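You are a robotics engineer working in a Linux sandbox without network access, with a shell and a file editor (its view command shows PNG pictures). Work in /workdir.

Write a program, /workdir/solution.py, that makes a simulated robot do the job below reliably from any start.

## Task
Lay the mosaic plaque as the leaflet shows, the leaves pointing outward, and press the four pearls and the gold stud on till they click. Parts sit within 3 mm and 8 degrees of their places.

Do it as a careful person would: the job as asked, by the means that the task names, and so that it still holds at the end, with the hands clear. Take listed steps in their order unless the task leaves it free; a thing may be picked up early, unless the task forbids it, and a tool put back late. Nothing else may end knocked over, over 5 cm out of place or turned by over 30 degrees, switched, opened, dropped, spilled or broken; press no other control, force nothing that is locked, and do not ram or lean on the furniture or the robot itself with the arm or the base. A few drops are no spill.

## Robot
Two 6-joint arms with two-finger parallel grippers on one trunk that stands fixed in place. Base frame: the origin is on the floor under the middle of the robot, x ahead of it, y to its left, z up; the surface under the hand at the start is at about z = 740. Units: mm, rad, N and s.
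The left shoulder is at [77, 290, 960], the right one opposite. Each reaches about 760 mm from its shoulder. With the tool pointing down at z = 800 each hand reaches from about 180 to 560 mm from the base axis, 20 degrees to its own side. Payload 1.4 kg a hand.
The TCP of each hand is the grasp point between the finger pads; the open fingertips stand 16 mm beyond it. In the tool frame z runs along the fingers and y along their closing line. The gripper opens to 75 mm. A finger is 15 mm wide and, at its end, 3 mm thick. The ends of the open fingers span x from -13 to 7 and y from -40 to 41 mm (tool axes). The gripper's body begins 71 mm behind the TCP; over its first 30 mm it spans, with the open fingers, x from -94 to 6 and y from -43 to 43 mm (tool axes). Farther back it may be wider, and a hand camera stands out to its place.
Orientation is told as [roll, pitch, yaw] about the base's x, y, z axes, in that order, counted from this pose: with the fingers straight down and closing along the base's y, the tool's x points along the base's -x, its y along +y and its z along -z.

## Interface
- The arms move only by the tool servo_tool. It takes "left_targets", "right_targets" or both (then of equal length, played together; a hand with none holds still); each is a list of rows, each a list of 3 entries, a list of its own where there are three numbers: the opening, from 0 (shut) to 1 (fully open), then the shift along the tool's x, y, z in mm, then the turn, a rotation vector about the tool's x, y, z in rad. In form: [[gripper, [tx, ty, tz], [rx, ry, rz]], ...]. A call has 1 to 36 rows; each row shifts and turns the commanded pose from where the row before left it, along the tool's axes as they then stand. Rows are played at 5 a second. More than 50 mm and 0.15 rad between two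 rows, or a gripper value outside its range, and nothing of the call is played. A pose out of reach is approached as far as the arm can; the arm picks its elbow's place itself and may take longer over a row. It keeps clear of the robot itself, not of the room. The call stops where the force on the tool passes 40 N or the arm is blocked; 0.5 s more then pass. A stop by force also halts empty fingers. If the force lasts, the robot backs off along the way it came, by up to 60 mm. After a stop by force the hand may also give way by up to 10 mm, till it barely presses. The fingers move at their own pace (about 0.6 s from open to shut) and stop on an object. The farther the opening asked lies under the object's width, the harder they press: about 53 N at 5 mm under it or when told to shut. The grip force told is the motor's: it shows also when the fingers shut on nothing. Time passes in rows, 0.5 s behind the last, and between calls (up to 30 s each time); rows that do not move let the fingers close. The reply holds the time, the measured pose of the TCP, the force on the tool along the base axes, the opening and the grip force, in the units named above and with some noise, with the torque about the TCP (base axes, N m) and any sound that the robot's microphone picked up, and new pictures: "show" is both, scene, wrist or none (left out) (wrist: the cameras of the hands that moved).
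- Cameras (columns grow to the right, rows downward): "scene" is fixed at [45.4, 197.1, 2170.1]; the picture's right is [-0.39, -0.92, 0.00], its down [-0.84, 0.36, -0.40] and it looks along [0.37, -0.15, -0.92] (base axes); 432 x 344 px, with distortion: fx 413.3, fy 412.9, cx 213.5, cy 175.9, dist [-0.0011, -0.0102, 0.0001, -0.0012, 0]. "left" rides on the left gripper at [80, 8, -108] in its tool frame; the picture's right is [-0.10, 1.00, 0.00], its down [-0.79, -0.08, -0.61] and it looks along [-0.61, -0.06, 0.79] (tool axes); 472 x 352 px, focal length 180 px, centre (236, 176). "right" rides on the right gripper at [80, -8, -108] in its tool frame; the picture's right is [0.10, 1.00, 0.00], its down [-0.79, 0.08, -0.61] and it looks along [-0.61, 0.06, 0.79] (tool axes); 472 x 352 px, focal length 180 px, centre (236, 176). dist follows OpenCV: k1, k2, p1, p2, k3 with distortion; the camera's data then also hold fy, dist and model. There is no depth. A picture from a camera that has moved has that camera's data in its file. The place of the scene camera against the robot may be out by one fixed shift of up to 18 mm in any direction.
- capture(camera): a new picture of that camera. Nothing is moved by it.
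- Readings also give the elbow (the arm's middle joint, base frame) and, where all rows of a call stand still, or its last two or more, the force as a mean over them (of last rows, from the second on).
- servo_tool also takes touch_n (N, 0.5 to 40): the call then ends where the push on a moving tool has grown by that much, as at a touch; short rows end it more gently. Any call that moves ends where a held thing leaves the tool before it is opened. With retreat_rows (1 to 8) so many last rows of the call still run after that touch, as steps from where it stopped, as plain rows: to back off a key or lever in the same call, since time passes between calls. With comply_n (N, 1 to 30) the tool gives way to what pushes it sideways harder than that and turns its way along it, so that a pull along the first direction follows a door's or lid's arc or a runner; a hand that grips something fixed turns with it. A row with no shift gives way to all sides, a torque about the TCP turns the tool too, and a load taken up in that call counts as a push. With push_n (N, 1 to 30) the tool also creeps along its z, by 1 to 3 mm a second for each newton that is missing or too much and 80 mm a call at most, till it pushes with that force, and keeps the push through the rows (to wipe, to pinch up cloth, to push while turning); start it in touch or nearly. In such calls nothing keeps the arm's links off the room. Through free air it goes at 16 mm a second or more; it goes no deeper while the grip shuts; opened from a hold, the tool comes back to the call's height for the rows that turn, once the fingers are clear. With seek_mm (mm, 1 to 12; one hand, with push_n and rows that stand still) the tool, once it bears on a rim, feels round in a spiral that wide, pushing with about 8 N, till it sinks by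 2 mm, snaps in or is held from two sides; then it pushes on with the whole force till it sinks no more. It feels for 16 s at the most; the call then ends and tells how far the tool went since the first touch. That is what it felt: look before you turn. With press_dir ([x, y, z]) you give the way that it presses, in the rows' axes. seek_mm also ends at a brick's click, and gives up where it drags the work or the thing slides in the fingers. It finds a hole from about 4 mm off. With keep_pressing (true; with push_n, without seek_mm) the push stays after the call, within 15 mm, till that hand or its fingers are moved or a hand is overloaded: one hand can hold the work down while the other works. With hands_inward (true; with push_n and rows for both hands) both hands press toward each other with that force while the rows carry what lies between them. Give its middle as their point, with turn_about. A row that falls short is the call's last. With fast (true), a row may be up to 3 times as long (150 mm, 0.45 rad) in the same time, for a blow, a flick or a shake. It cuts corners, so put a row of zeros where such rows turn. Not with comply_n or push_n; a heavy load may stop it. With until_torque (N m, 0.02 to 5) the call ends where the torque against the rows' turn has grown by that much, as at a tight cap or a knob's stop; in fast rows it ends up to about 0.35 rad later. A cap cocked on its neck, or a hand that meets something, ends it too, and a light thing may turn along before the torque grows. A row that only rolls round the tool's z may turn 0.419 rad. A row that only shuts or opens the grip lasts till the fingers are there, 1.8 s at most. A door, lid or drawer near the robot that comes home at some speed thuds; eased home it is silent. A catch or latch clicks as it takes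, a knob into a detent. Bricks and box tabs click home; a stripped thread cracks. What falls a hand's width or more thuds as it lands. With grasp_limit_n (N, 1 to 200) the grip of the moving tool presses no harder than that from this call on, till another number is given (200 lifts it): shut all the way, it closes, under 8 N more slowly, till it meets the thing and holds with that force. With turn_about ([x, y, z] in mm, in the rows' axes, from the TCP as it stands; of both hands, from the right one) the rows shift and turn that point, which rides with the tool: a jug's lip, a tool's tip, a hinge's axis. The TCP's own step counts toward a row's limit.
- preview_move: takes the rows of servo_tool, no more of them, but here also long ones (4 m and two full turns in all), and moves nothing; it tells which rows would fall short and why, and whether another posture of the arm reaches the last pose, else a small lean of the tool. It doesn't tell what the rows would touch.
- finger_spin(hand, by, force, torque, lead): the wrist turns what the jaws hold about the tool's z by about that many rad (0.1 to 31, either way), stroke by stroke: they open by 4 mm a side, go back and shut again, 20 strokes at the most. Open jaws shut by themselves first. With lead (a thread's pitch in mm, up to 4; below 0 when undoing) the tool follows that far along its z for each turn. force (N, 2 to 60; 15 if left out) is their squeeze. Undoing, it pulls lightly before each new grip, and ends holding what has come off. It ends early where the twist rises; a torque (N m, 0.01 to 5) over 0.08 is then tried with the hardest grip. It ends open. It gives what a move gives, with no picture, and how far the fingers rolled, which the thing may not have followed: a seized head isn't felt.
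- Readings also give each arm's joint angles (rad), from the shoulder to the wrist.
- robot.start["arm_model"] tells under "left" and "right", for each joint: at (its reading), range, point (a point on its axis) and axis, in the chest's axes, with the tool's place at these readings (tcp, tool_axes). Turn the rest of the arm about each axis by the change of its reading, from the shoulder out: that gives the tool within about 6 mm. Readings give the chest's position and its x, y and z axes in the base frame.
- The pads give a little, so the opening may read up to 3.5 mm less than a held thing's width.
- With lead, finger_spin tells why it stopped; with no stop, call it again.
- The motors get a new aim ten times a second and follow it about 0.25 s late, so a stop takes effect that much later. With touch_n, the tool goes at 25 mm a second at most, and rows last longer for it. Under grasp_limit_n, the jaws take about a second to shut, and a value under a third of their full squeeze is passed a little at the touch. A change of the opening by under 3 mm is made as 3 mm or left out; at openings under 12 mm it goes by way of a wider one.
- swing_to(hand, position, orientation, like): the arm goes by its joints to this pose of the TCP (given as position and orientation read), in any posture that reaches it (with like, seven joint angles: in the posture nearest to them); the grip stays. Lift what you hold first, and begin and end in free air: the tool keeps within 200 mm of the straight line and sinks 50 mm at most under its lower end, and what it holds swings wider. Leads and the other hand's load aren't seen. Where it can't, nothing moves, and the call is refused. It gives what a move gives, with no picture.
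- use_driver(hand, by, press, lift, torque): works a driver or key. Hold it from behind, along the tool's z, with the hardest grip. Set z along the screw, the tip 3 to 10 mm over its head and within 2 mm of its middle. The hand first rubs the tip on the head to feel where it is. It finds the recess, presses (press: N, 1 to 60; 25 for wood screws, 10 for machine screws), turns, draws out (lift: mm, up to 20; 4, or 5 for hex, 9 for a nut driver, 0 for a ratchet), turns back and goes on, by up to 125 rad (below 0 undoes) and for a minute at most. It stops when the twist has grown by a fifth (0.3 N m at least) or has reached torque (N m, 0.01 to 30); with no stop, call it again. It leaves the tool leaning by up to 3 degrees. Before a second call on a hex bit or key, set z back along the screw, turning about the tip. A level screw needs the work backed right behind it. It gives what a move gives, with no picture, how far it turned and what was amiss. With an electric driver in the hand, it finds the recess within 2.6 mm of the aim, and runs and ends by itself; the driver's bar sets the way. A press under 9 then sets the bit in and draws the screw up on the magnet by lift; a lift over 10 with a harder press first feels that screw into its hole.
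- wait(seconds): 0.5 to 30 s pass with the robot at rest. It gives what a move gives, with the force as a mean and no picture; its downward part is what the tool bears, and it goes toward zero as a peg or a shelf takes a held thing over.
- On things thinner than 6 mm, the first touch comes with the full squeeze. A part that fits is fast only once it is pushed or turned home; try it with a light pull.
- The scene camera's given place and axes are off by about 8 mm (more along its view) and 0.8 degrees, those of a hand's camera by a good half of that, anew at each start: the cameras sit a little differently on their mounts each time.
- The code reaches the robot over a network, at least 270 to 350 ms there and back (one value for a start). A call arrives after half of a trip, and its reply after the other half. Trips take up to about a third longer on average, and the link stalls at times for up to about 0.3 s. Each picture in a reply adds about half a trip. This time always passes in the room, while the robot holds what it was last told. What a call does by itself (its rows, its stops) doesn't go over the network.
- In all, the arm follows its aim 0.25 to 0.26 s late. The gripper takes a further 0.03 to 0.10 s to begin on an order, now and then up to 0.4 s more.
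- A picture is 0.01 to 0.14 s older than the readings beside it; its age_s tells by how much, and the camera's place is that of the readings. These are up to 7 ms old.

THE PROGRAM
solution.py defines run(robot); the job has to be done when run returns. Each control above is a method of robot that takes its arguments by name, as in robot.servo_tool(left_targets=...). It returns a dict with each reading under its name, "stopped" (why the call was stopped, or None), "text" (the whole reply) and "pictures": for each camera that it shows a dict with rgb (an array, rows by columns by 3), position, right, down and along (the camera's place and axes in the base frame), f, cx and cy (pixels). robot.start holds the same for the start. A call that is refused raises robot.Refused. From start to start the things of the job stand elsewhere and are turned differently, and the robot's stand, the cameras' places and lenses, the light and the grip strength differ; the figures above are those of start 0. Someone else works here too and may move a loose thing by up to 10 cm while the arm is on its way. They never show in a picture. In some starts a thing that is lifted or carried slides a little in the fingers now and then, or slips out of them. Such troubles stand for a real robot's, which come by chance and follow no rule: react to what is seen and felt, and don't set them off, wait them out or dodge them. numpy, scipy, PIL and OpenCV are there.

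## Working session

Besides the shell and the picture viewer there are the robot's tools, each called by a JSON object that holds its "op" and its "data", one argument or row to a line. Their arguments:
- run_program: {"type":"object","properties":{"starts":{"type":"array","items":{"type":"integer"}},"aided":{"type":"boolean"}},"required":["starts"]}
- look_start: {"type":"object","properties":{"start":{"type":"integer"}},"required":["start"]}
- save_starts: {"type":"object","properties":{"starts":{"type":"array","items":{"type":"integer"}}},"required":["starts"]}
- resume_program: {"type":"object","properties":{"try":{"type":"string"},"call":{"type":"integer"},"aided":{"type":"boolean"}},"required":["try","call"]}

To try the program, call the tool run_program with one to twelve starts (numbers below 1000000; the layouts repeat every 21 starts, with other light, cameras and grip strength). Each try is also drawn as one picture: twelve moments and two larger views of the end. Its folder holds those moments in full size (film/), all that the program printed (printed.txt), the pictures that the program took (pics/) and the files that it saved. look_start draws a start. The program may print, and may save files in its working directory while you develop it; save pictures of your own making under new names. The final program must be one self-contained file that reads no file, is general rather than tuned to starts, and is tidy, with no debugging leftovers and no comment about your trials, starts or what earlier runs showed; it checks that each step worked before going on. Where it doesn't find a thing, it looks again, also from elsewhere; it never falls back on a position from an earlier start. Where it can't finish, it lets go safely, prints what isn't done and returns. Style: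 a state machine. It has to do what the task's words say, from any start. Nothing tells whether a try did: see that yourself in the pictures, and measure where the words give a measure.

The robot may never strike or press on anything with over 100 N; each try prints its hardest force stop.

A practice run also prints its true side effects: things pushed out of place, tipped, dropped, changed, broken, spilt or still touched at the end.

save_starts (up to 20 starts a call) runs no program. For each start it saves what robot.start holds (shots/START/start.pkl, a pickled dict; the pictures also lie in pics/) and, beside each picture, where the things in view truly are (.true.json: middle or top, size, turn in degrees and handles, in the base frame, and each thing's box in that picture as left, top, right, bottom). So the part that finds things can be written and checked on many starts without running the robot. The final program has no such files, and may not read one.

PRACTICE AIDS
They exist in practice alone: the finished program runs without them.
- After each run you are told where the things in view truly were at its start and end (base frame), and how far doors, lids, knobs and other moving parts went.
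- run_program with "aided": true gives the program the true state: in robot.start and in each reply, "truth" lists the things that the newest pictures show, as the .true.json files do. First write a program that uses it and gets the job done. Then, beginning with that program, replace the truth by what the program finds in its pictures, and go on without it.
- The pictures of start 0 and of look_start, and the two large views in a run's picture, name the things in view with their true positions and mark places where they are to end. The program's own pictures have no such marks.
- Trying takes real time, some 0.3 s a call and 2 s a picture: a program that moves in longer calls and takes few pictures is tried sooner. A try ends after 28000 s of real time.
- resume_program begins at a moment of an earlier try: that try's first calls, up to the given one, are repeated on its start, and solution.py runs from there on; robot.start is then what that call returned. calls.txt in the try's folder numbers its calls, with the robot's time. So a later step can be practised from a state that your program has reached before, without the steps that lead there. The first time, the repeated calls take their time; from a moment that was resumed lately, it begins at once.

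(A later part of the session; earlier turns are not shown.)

View /workdir/v/m0.png

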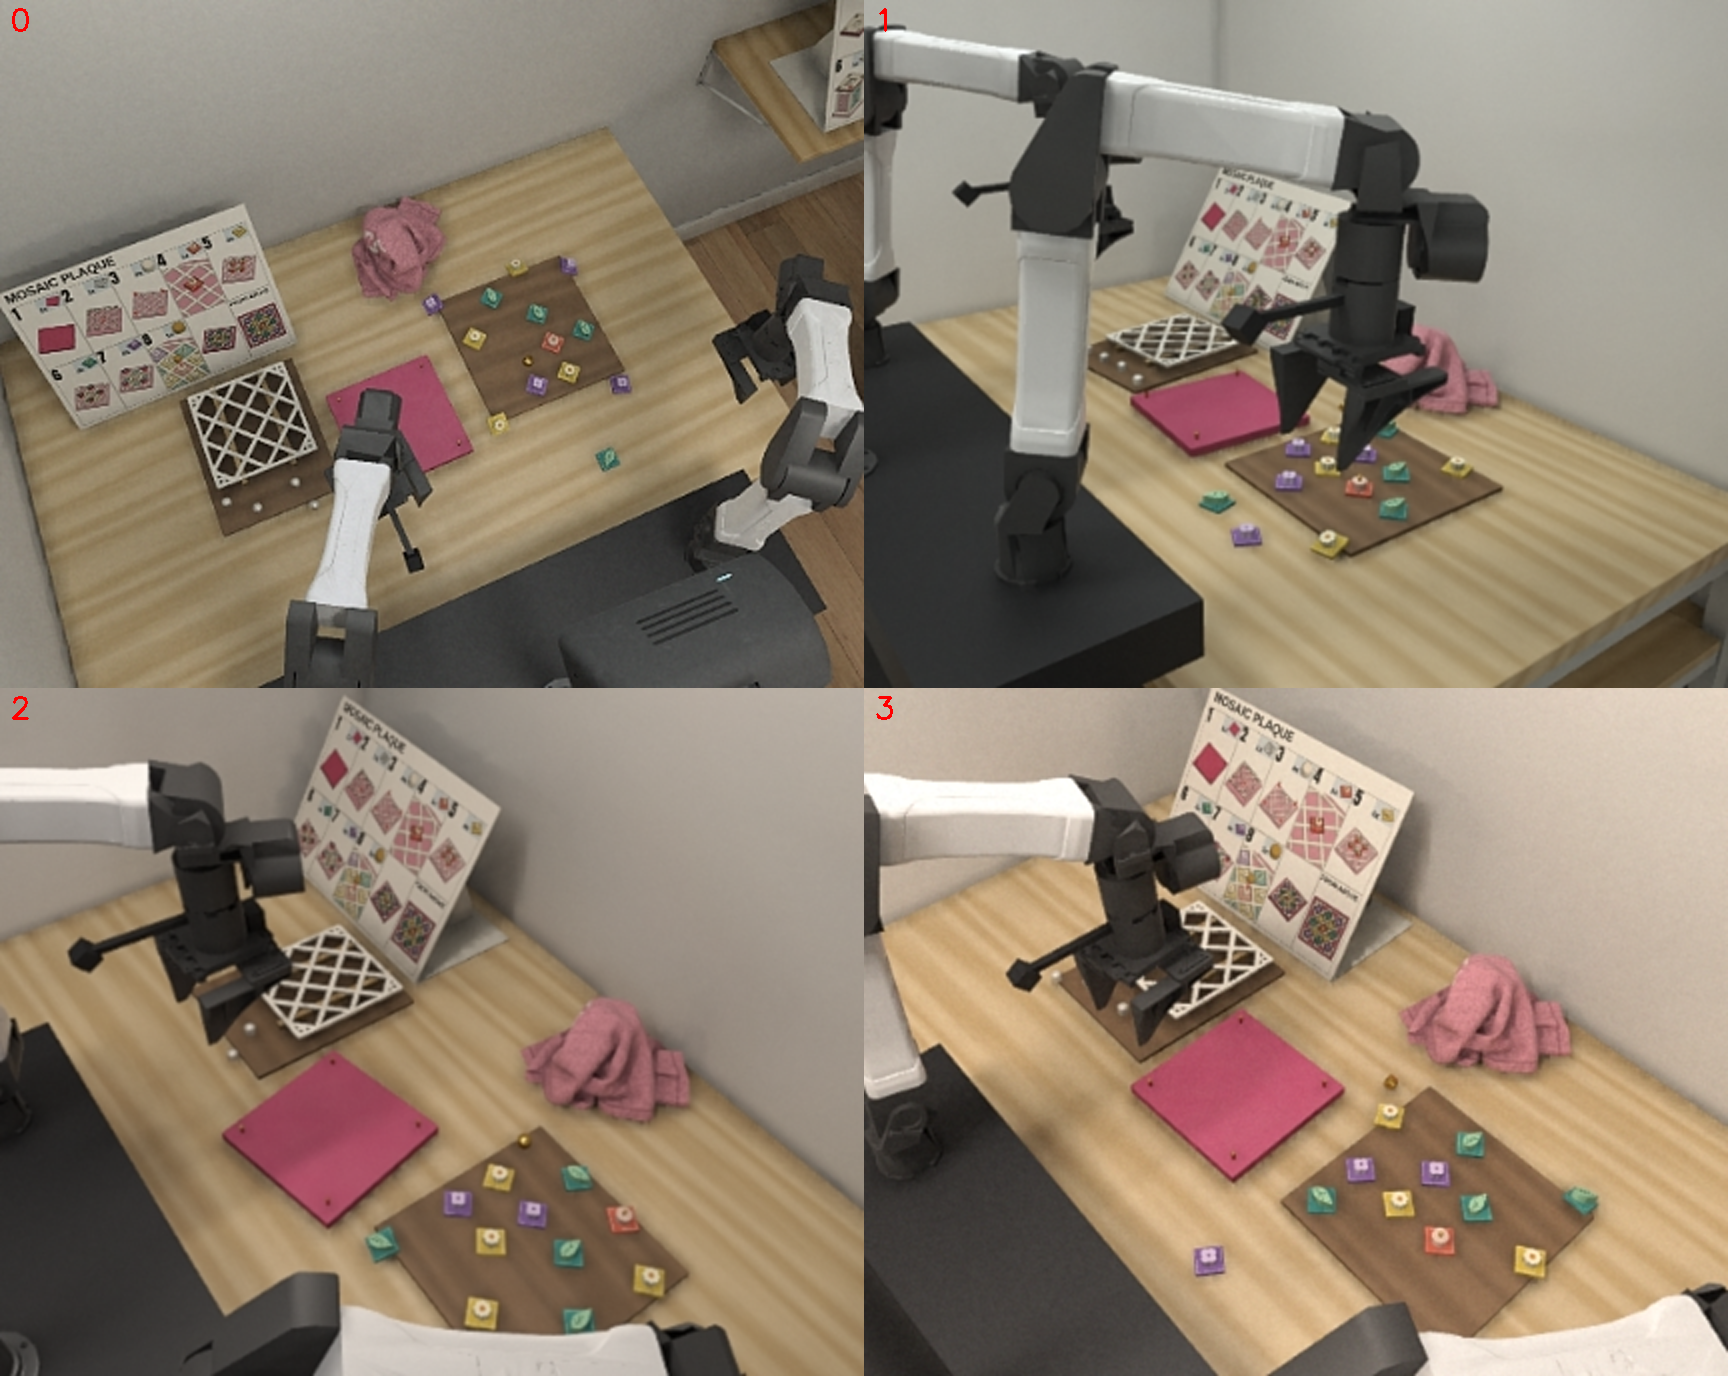

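View /workdir/v/m4.png

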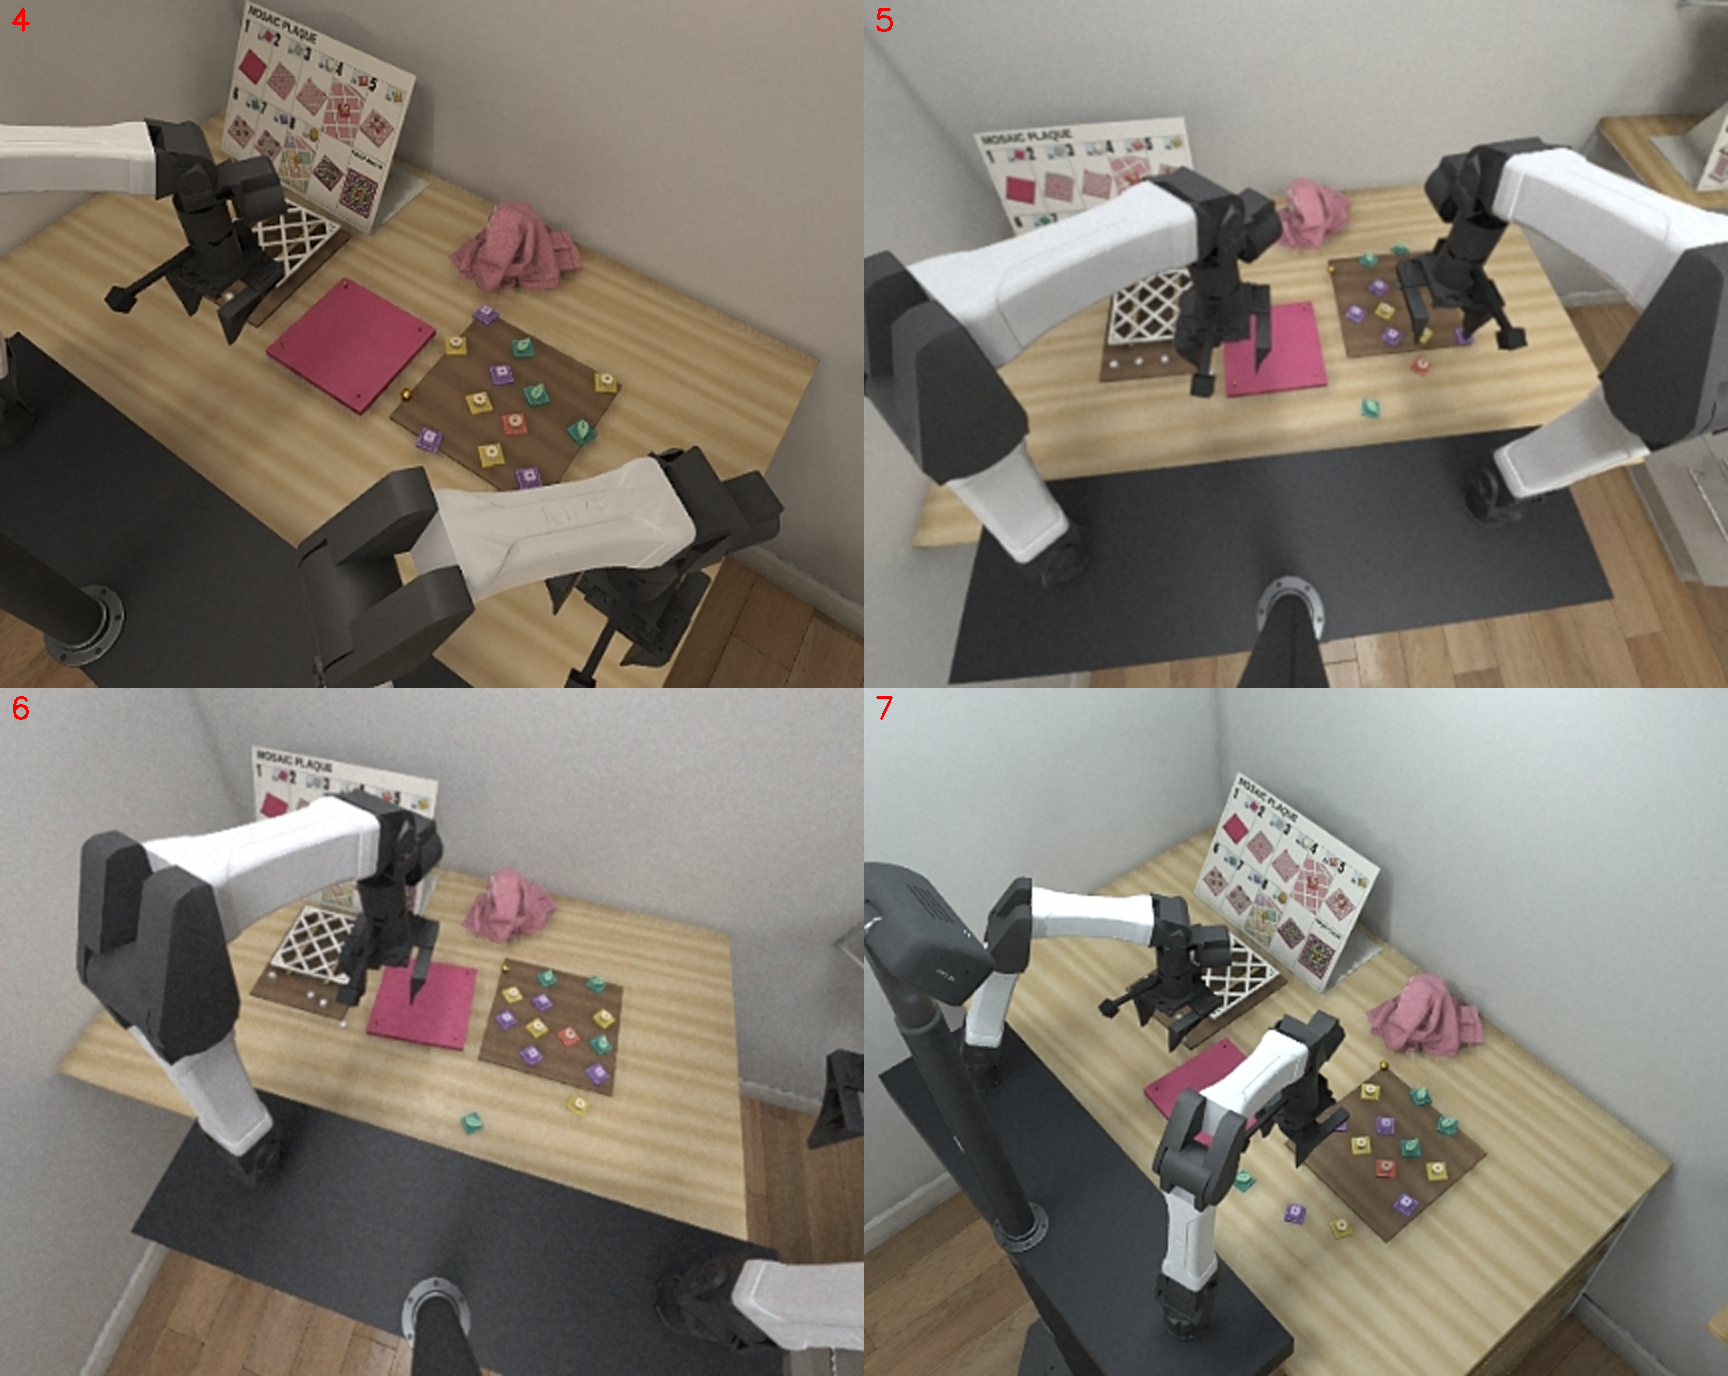

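View /workdir/v/m8.png

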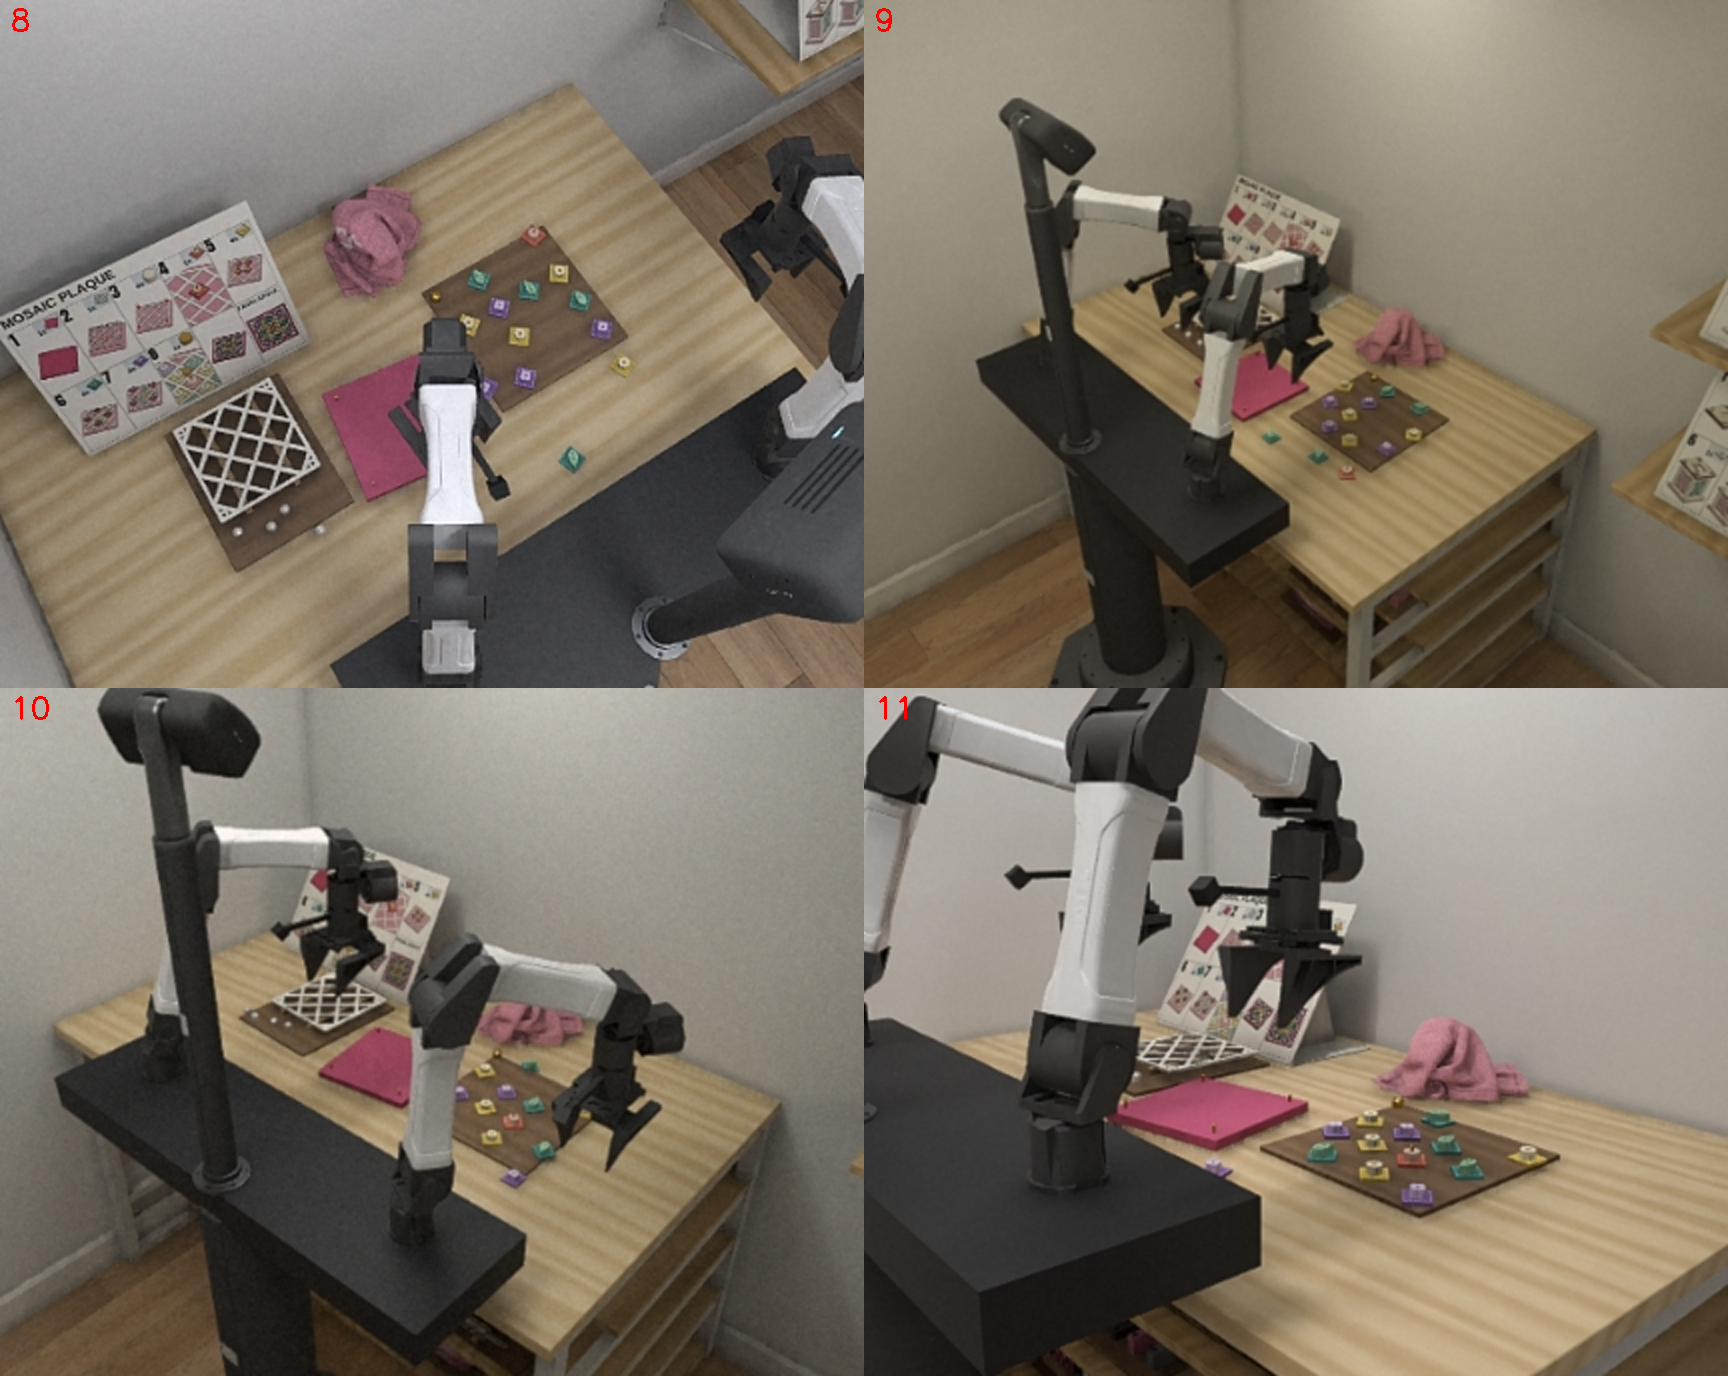

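View /workdir/v/m12.png

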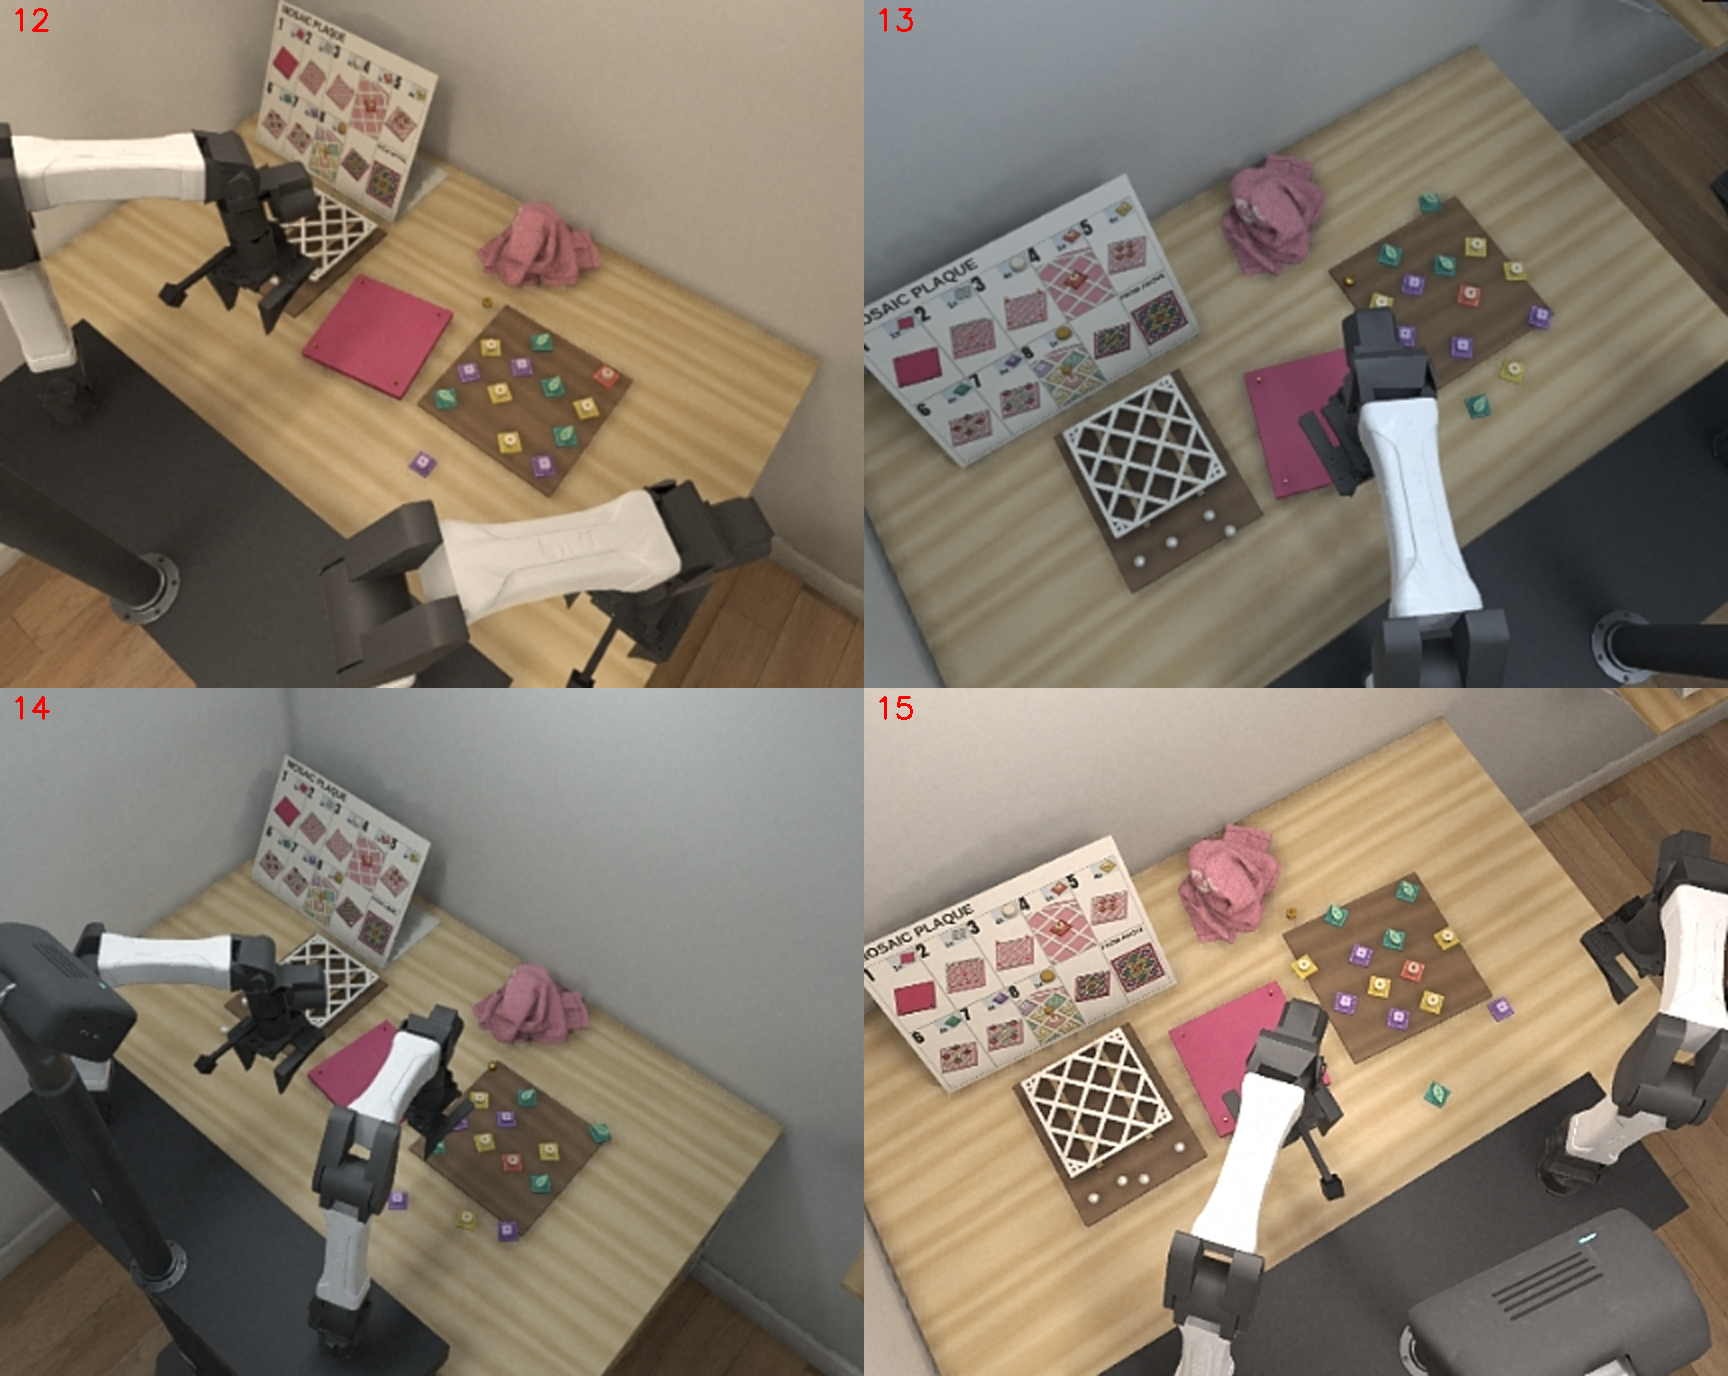

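```bash
cd /workdir; python3 -c "
import json,pickle,numpy as np
for s in range(20):
    T={}
    for c in ['scene','left','right']:
        for t in json.load(open(f'shots/{s}/pics/000_{c}.true.json'))['things']:
            T[(t['name'],tuple(t['centre']))]=t
    S=pickle.load(open(f'shots/{s}/start.pkl','rb'))
    g=lambda n:[(t['centre'][:2],t['yaw']) for t in T.values() if t['name']==n]
    tl=np.array([t['centre'] for t in T.values() if 'tile' in t['name']])
    d=np.hypot(tl[:,0]-60,tl[:,1]+300)
    print(s,'base',g('plaque base'),'lat',g('mosaic lattice'),'n',len(tl),'x',tl[:,0].min(),tl[:,0].max(),'y',tl[:,1].min(),tl[:,1].max(),'r',d.min().round(),d.max().round(),'tilts',[t['tilt'] for t in T.values() if t['tilt']], set(t['name'] for t in T.values())-{'plaque base','mosaic lattice','leaf tile','daisy tile','clover tile','pegged tile','corner pearl'})
    print('    ',S['left_position'],S['right_position'],S['chest position'],S['pictures']['scene']['position'],S['pictures']['scene']['f'],S['pictures']['left']['f'],S['pictures']['right']['f'],S['pictures']['left']['rgb'].shape)
"
```

```text
0 base [([494.0, 46.0], -89.0)] lat [([595.0, 290.0], -90.0)] n 13 x 286.0 704.0 y -390.0 -106.0 r 228.0 662.0 tilts [26, 21, 20, 21] set()
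     [300.3, 138.6, 960.7] [250.3, -482.4, 959.5] [0.1, -0.0, 960.1] [  45.4  197.1 2170.1] 413.3 180.5 180.5 (352, 472, 3)
1 base [([507.0, 74.0], -93.0)] lat [([593.0, 345.0], -83.0)] n 13 x 350.0 673.0 y -307.0 -101.0 r 299.0 633.0 tilts [17] set()
     [258.5, 80.4, 1009.1] [256.3, -469.4, 1008.8] [-0.1, -0.0, 960.0] [ -203.5 -1022.3  1386.5] 467.6 180.5 180.5 (352, 472, 3)
2 base [([407.0, 136.0], 102.0)] lat [([545.0, 390.0], -90.0)] n 13 x 275.0 629.0 y -265.0 -43.0 r 277.0 595.0 tilts [19] set()
     [283.3, 179.1, 1014.2] [270.0, -449.4, 960.4] [0.2, 0.3, 960.1] [  70.4 -504.5 1703.4] 443.7 180.5 180.5 (352, 472, 3)
3 base [([444.0, 200.0], -87.0)] lat [([545.0, 440.0], -90.0)] n 13 x 261.0 651.0 y -224.0 33.0 r 279.0 604.0 tilts [25, 16] set()
     [313.7, 237.1, 959.4] [286.9, -425.0, 957.7] [-0.1, 0.1, 960.1] [  21.5 -407.1 1695.3] 446.1 180.5 180.5 (352, 472, 3)
4 base [([502.0, 73.0], -90.0)] lat [([597.0, 346.0], -88.0)] n 13 x 284.0 684.0 y -324.0 -73.0 r 247.0 663.0 tilts [] set()
     [305.9, 132.3, 960.5] [257.3, -470.5, 959.2] [-0.0, 0.0, 960.1] [  18.9 -423.3 1687. ] 340.7 180.5 180.5 (352, 472, 3)
5 base [([415.0, -10.0], -179.0)] lat [([545.0, 240.0], -90.0)] n 13 x 259.0 655.0 y -432.0 -191.0 r 227.0 597.0 tilts [16] set()
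     [270.2, 45.6, 962.4] [289.5, -268.5, 962.0] [-0.1, 0.1, 960.2] [  31.5   -7.8 1462.3] 189.4 180.5 180.5 (352, 472, 3)
6 base [([472.0, 179.0], -84.0)] lat [([545.0, 440.0], -90.0)] n 13 x 244.0 628.0 y -199.0 13.0 r 306.0 596.0 tilts [] set()
     [339.8, 199.0, 960.5] [280.2, -439.0, 981.6] [0.1, 0.1, 959.9] [  25.9   22.9 1460.3] 192.2 180.5 180.5 (352, 472, 3)
7 base [([394.0, 47.0], -3.0)] lat [([597.0, 287.0], -89.0)] n 13 x 317.0 692.0 y -358.0 -124.0 r 291.0 638.0 tilts [] set()
     [320.7, 94.7, 961.9] [331.9, -213.0, 961.3] [-0.1, -0.2, 959.9] [-198.4 -805.6 2264.4] 467.6 180.5 180.5 (352, 472, 3)
8 base [([451.0, 148.0], -8.0)] lat [([545.0, 390.0], -90.0)] n 13 x 244.0 634.0 y -254.0 -11.0 r 283.0 579.0 tilts [20] set()
     [306.1, 129.7, 962.1] [274.9, -442.0, 959.7] [0.2, -0.2, 959.9] [  33.3  344.9 2183.5] 437.8 180.5 180.5 (352, 472, 3)
9 base [([440.0, 33.0], 178.0)] lat [([587.0, 287.0], -91.0)] n 13 x 352.0 677.0 y -370.0 -128.0 r 327.0 617.0 tilts [] set()
     [258.8, 83.0, 1002.5] [347.4, -190.3, 961.0] [0.1, -0.2, 960.1] [ -695.5 -1436.6  2131.4] 467.6 180.5 180.5 (352, 472, 3)
10 base [([461.0, 122.0], -81.0)] lat [([548.0, 384.0], -93.0)] n 13 x 288.0 652.0 y -275.0 -41.0 r 299.0 626.0 tilts [17] set()
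     [309.8, 129.9, 1001.3] [269.8, -451.5, 959.3] [0.2, 0.0, 960.1] [-679.7 -944.  1831.8] 467.6 180.5 180.5 (352, 472, 3)
11 base [([457.0, 35.0], 102.0)] lat [([595.0, 290.0], -90.0)] n 13 x 333.0 668.0 y -372.0 -140.0 r 316.0 615.0 tilts [] set()
     [317.0, 107.8, 960.9] [325.5, -225.2, 959.8] [0.0, -0.0, 959.9] [-300.2 -988.9 1183.3] 467.6 180.5 180.5 (352, 472, 3)
12 base [([493.0, 79.0], -79.0)] lat [([595.0, 340.0], -90.0)] n 13 x 346.0 669.0 y -299.0 -101.0 r 326.0 614.0 tilts [] set()
     [301.5, 142.8, 960.5] [255.9, -471.2, 958.5] [-0.2, 0.2, 960.0] [  32.2 -399.2 1724.6] 318.2 180.5 180.5 (352, 472, 3)
13 base [([434.0, 136.0], 72.0)] lat [([534.0, 396.0], -92.0)] n 13 x 319.0 657.0 y -276.0 -51.0 r 307.0 600.0 tilts [15] set()
     [292.6, 161.5, 986.4] [275.3, -449.4, 1001.9] [-0.1, -0.2, 959.9] [ 215.5  346.4 1862.5] 371.9 180.5 180.5 (352, 472, 3)
14 base [([501.0, 28.0], -8.0)] lat [([595.0, 290.0], -90.0)] n 13 x 332.0 688.0 y -370.0 -151.0 r 301.0 632.0 tilts [14] set()
     [265.0, 62.6, 1007.8] [347.2, -187.1, 960.9] [-0.0, 0.0, 960.1] [-222.9 -703.2 2291.2] 467.6 180.5 180.5 (352, 472, 3)
15 base [([483.0, -9.0], -4.0)] lat [([544.0, 242.0], -90.0)] n 13 x 268.0 630.0 y -423.0 -173.0 r 215.0 571.0 tilts [] set()
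     [271.0, 17.0, 989.9] [218.5, -508.2, 999.0] [0.0, 0.0, 960.2] [  75.8  151.6 2143.7] 431.6 180.5 180.5 (352, 472, 3)
16 base [([409.0, 102.0], 180.0)] lat [([595.0, 340.0], -90.0)] n 13 x 327.0 701.0 y -342.0 -80.0 r 341.0 644.0 tilts [18, 22] set()
     [311.9, 115.2, 985.7] [258.2, -468.4, 995.8] [-0.1, -0.0, 960.0] [-143.9 -757.2 1156. ] 446.7 180.5 180.5 (352, 472, 3)
17 base [([411.0, -14.0], 15.0)] lat [([601.0, 249.0], -87.0)] n 13 x 309.0 675.0 y -424.0 -178.0 r 264.0 627.0 tilts [14] set()
     [292.9, 409.8, 958.2] [325.6, -280.9, 985.1] [0.1, -0.0, 960.2] [-119.3 -714.7 1892.3] 467.6 180.5 180.5 (352, 472, 3)
18 base [([461.0, 48.0], -3.0)] lat [([590.0, 287.0], -89.0)] n 13 x 355.0 705.0 y -374.0 -126.0 r 338.0 645.0 tilts [16] set()
     [323.5, 80.7, 962.1] [356.2, -254.7, 961.7] [-0.0, 0.0, 959.9] [ 126.   344.5 2133.6] 467.6 180.5 180.5 (352, 472, 3)
19 base [([466.0, 135.0], 173.0)] lat [([549.0, 382.0], -91.0)] n 13 x 252.0 649.0 y -266.0 -37.0 r 284.0 590.0 tilts [22] set()
     [310.6, 120.6, 1003.2] [272.8, -451.8, 959.8] [0.0, -0.0, 960.1] [ 177.7  104.5 1900.9] 314.4 180.5 180.5 (352, 472, 3)
```

```bash
cd /workdir; mkdir -p dev; cat > dev/lib0.py <<'EOF'
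import numpy as np, cv2, pickle, time
from scipy.spatial.transform import Rotation as Rot
R0=np.diag([-1.,1,-1])
def rpy(o): return Rot.from_euler('xyz',o).as_matrix()@R0
class Arm:
    def __init__(s,robot,side):
        s.r=robot; s.side=side; s.take(robot.start); s.cp=s.p.copy(); s.cR=s.R.copy(); s.g=1.0
    def take(s,r):
        s.last=r; s.p=np.array(r[s.side+'_position'],float); s.R=rpy(r[s.side+'_orientation'])
    def rows(s,p,R,g,step=30,ang=0.12):
        rv=Rot.from_matrix(s.cR.T@R).as_rotvec()
        n=int(max(1,np.ceil(np.linalg.norm(p-s.cp)/step),np.ceil(np.linalg.norm(rv)/ang)))
        out=[];Rc=s.cR.copy();d=(p-s.cp)/n
        for i in range(n):
            out.append([g,list(map(float,Rc.T@d)),list(map(float,rv/n))]); Rc=Rc@Rot.from_rotvec(rv/n).as_matrix()
        return out
    def go(s,p,R=None,g=None,step=30,show='none',hold=0,**kw):
        p=np.array(p,float); R=s.cR if R is None else R; g=s.g if g is None else g
        rows=s.rows(p,R,g,step)+[[g,[0,0,0],[0,0,0]]]*hold
        while rows:
            r=s.r.servo_tool(**{s.side+'_targets':rows[:36]},show=show if len(rows)<=36 else 'none',**kw); rows=rows[36:]
        s.cp=p;s.cR=R;s.g=g;s.take(r)
        e=Rot.from_matrix(s.R@R.T).as_rotvec()
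        print(s.side,'cmd',p.round(1),'err',(s.p-p).round(1),np.degrees(e).round(2),'F',r[s.side+'_ft_force'],'gap',r[s.side+'_finger_gap'],r['stopped'],'t',r['t'])
        return r
EOF
cat dev/lib0.py > solution.py; cat >> solution.py <<'EOF'
def run(robot):
    print(robot.start.keys())
    print(robot.start.get('truth'))
    L=Arm(robot,'left'); Rr=Arm(robot,'right')
    log=[]
    r=L.go([400,300,960],rpy([0,0,0]),show='wrist'); print(r['text']); print(r.keys())
    for p,o in [([560,380,1000],[0,-0.7,0]),([680,500,1000],[0,-0.7,0]),([680,400,1000],[0,-0.7,0]),([680,300,1000],[0,-0.7,0]),([660,270,900],[0,-0.7,0]),([660,380,900],[0,-0.7,0]),([660,490,900],[0,-0.7,0]),
       ([500,300,900],[0,0,0]),([600,290,820],[0,0,0]),([500,290,800],[0,0,0]),([470,330,790],[0,0,0]),([470,100,860],[0,0,0]),([440,110,800],[0,0,0]),([300,300,950],[0,0,0])]:
        r=L.go(p,rpy(o),show='wrist',hold=2); log.append(r)
    for p,o in [([400,-280,960],[0,0,0]),([520,-280,900],[0,0,0]),([560,-280,800],[0,0,0]),([500,-250,800],[0,0,0]),([500,-250,800],[0,0.5,0]),([620,-250,830],[0,0,0])]:
        r=Rr.go(p,rpy(o),show='wrist',hold=2); log.append(r)
    pickle.dump(log,open('log.pkl','wb'))
EOF
```

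```text
(no output)
```

{"op": "run_program", "data": {
  "starts": [0],
  "aided": true
}}

```text
start 0: the program ran to its end; ended at 50 s after 21 calls; force stops 0; side effects: none; picture: runs/003_start0/film.png
truly, at the start (base frame, mm): plaque base middle [494.0, 46.0, 755.0], turned -89.0 degrees; mosaic lattice middle [595.0, 290.0, 762.0], turned -90.0 degrees; daisy tile middle [419.0, -119.0, 754.0], turned 130.0 degrees; daisy tile middle [461.0, -283.0, 756.0], turned 0.0 degrees; daisy tile middle [704.0, -292.0, 753.0], turned 47.0 degrees; daisy tile middle [593.0, -151.0, 756.0], turned -7.0 degrees; leaf tile middle [286.0, -273.0, 748.0], turned 44.0 degrees; leaf tile middle [527.0, -349.0, 756.0], turned -92.0 degrees; leaf tile middle [593.0, -283.0, 756.0], turned -85.0 degrees; leaf tile middle [659.0, -217.0, 756.0], turned -95.0 degrees; clover tile middle [461.0, -217.0, 756.0], turned -84.0 degrees; clover tile middle [403.0, -364.0, 748.0], turned -62.0 degrees; clover tile middle [693.0, -106.0, 753.0], turned 46.0 degrees; clover tile middle [664.0, -390.0, 755.0], turned 114.0 degrees; pegged tile middle [527.0, -283.0, 760.0], turned -91.0 degrees; corner pearl middle [478.0, 376.0, 755.0], turned 25.0 degrees
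truly, at the end (base frame, mm): plaque base middle [494.0, 46.0, 755.0], turned -89.0 degrees; mosaic lattice middle [595.0, 290.0, 762.0], turned -90.0 degrees; daisy tile middle [419.0, -119.0, 754.0], turned 130.0 degrees; daisy tile middle [461.0, -283.0, 756.0], turned 0.0 degrees; daisy tile middle [704.0, -292.0, 753.0], turned 47.0 degrees; daisy tile middle [593.0, -151.0, 756.0], turned -7.0 degrees; leaf tile middle [286.0, -273.0, 748.0], turned 44.0 degrees; leaf tile middle [527.0, -349.0, 756.0], turned -92.0 degrees; leaf tile middle [593.0, -283.0, 756.0], turned -85.0 degrees; leaf tile middle [659.0, -217.0, 756.0], turned -95.0 degrees; clover tile middle [461.0, -217.0, 756.0], turned -84.0 degrees; clover tile middle [693.0, -106.0, 753.0], turned 46.0 degrees; clover tile middle [664.0, -390.0, 755.0], turned 114.0 degrees; pegged tile middle [527.0, -283.0, 760.0], turned -91.0 degrees; corner pearl middle [478.0, 376.0, 755.0], turned 25.0 degrees; corner pearl middle [447.0, 330.0, 755.0], turned -55.0 degrees
bow', 'right_position', 'right_orientation', 'right_ft_force', 'right_moment', 'right_finger_gap', 'right_finger_force', 'right_joint angles', 'right_elbow', "left joints allow a turn about the tool's z of", 'chest position', 'chest axes', 'truth', 'pictures'])
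left cmd [ 560.  380. 1000.] err [-2.4 -1.6  2.6] [ 0.22 -0.17  0.01] F [8.3, 0.8, 3.2] gap 75.0 None t 4.9
left cmd [ 680.  500. 1000.] err [-54.4 -48.7  -9.7] [-0.31  1.32  0.15] F [-0.7, -0.4, 0.4] gap 75.0 None t 6.8
left cmd [ 680.  400. 1000.] err [-48.3 -47.7  11. ] [ 0.21 -2.01 -0.33] F [-11.5, -0.9, -4.2] gap 75.0 None t 9.0
left cmd [ 680.  300. 1000.] err [-49.7 -49.3   2.2] [-0.   -0.29 -0.4 ] F [11.4, -0.8, 4.0] gap 75.0 None t 11.4
left cmd [660. 270. 900.] err [-47.9 -46.8  -2.5] [ 0.09  0.11 -0.16] F [4.9, -0.4, 1.5] gap 75.0 None t 13.7
left cmd [660. 380. 900.] err [-46.7 -48.5   3.2] [ 0.18 -0.29  0.32] F [-2.5, -0.4, -0.5] gap 75.0 None t 15.9
left cmd [660. 490. 900.] err [-47.1 -47.5   1.4] [ 0.22 -0.29  0.24] F [-2.9, -1.1, -0.8] gap 75.0 None t 18.1
left cmd [500. 300. 900.] err [-48.8 -45.4   3.1] [-0.   -0.52 -0.17] F [-1.1, 0.8, 0.4] gap 75.0 None t 21.3
left cmd [600. 290. 820.] err [-65.5 -43.3   5.7] [ 0.11  0.97 -0.  ] F [-2.5, -0.2, 0.8] gap 75.0 None t 23.4
left cmd [500. 290. 800.] err [-64.5 -43.4   5.6] [0.  0.4 0. ] F [-6.8, 1.8, -0.2] gap 75.0 None t 25.7
left cmd [470. 330. 790.] err [-58.6 -48.7   5.1] [0.11 0.29 0.11] F [2.9, 0.7, -0.7] gap 75.0 None t 27.5
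left cmd [470. 100. 860.] err [-61.4 -47.    8.9] [-0.4   0.   -0.17] F [-3.1, 2.5, -1.2] gap 75.0 None t 30.8
left cmd [440. 110. 800.] err [-60.1 -46.5   6. ] [-0.11  0.52 -0.11] F [2.0, -0.8, -0.4] gap 75.0 None t 32.8
left cmd [300. 300. 950.] err [-57.4 -48.1   7.2] [-0.11 -0.23  0.11] F [1.7, -0.6, 0.8] gap 75.0 None t 36.3
right cmd [ 400. -280.  960.] err [-0.2 -1.6  1. ] [ 0.12 -0.29  0.29] F [-2.3, 0.0, -1.6] gap 75.0 None t 39.5
right cmd [ 520. -280.  900.] err [-8.3  1.7  2.4] [ 0.   -0.11  0.11] F [-7.1, 0.4, -1.6] gap 75.0 None t 41.5
right cmd [ 560. -280.  800.] err [-17.5   1.2  29.4] [ 0.11 -0.69  0.  ] F [-1.5, 0.7, 0.8] gap 75.0 None t 43.3
right cmd [ 500. -250.  800.] err [-25.   -1.6  17.2] [-0.    1.09  0.23] F [-4.1, -0.5, -2.1] gap 75.0 None t 45.4
right cmd [ 500. -250.  800.] err [-18.4  -0.1  24.9] [ -0.25 -16.16   0.21] F [-4.9, -0.8, -0.6] gap 75.0 None t 47.0
right cmd [ 620. -250.  830.] err [-31.3   2.8  53.8] [  0.19 -16.33   0.14] F [4.4, 0.5, 0.5] gap 75.0 None t 49.4
```

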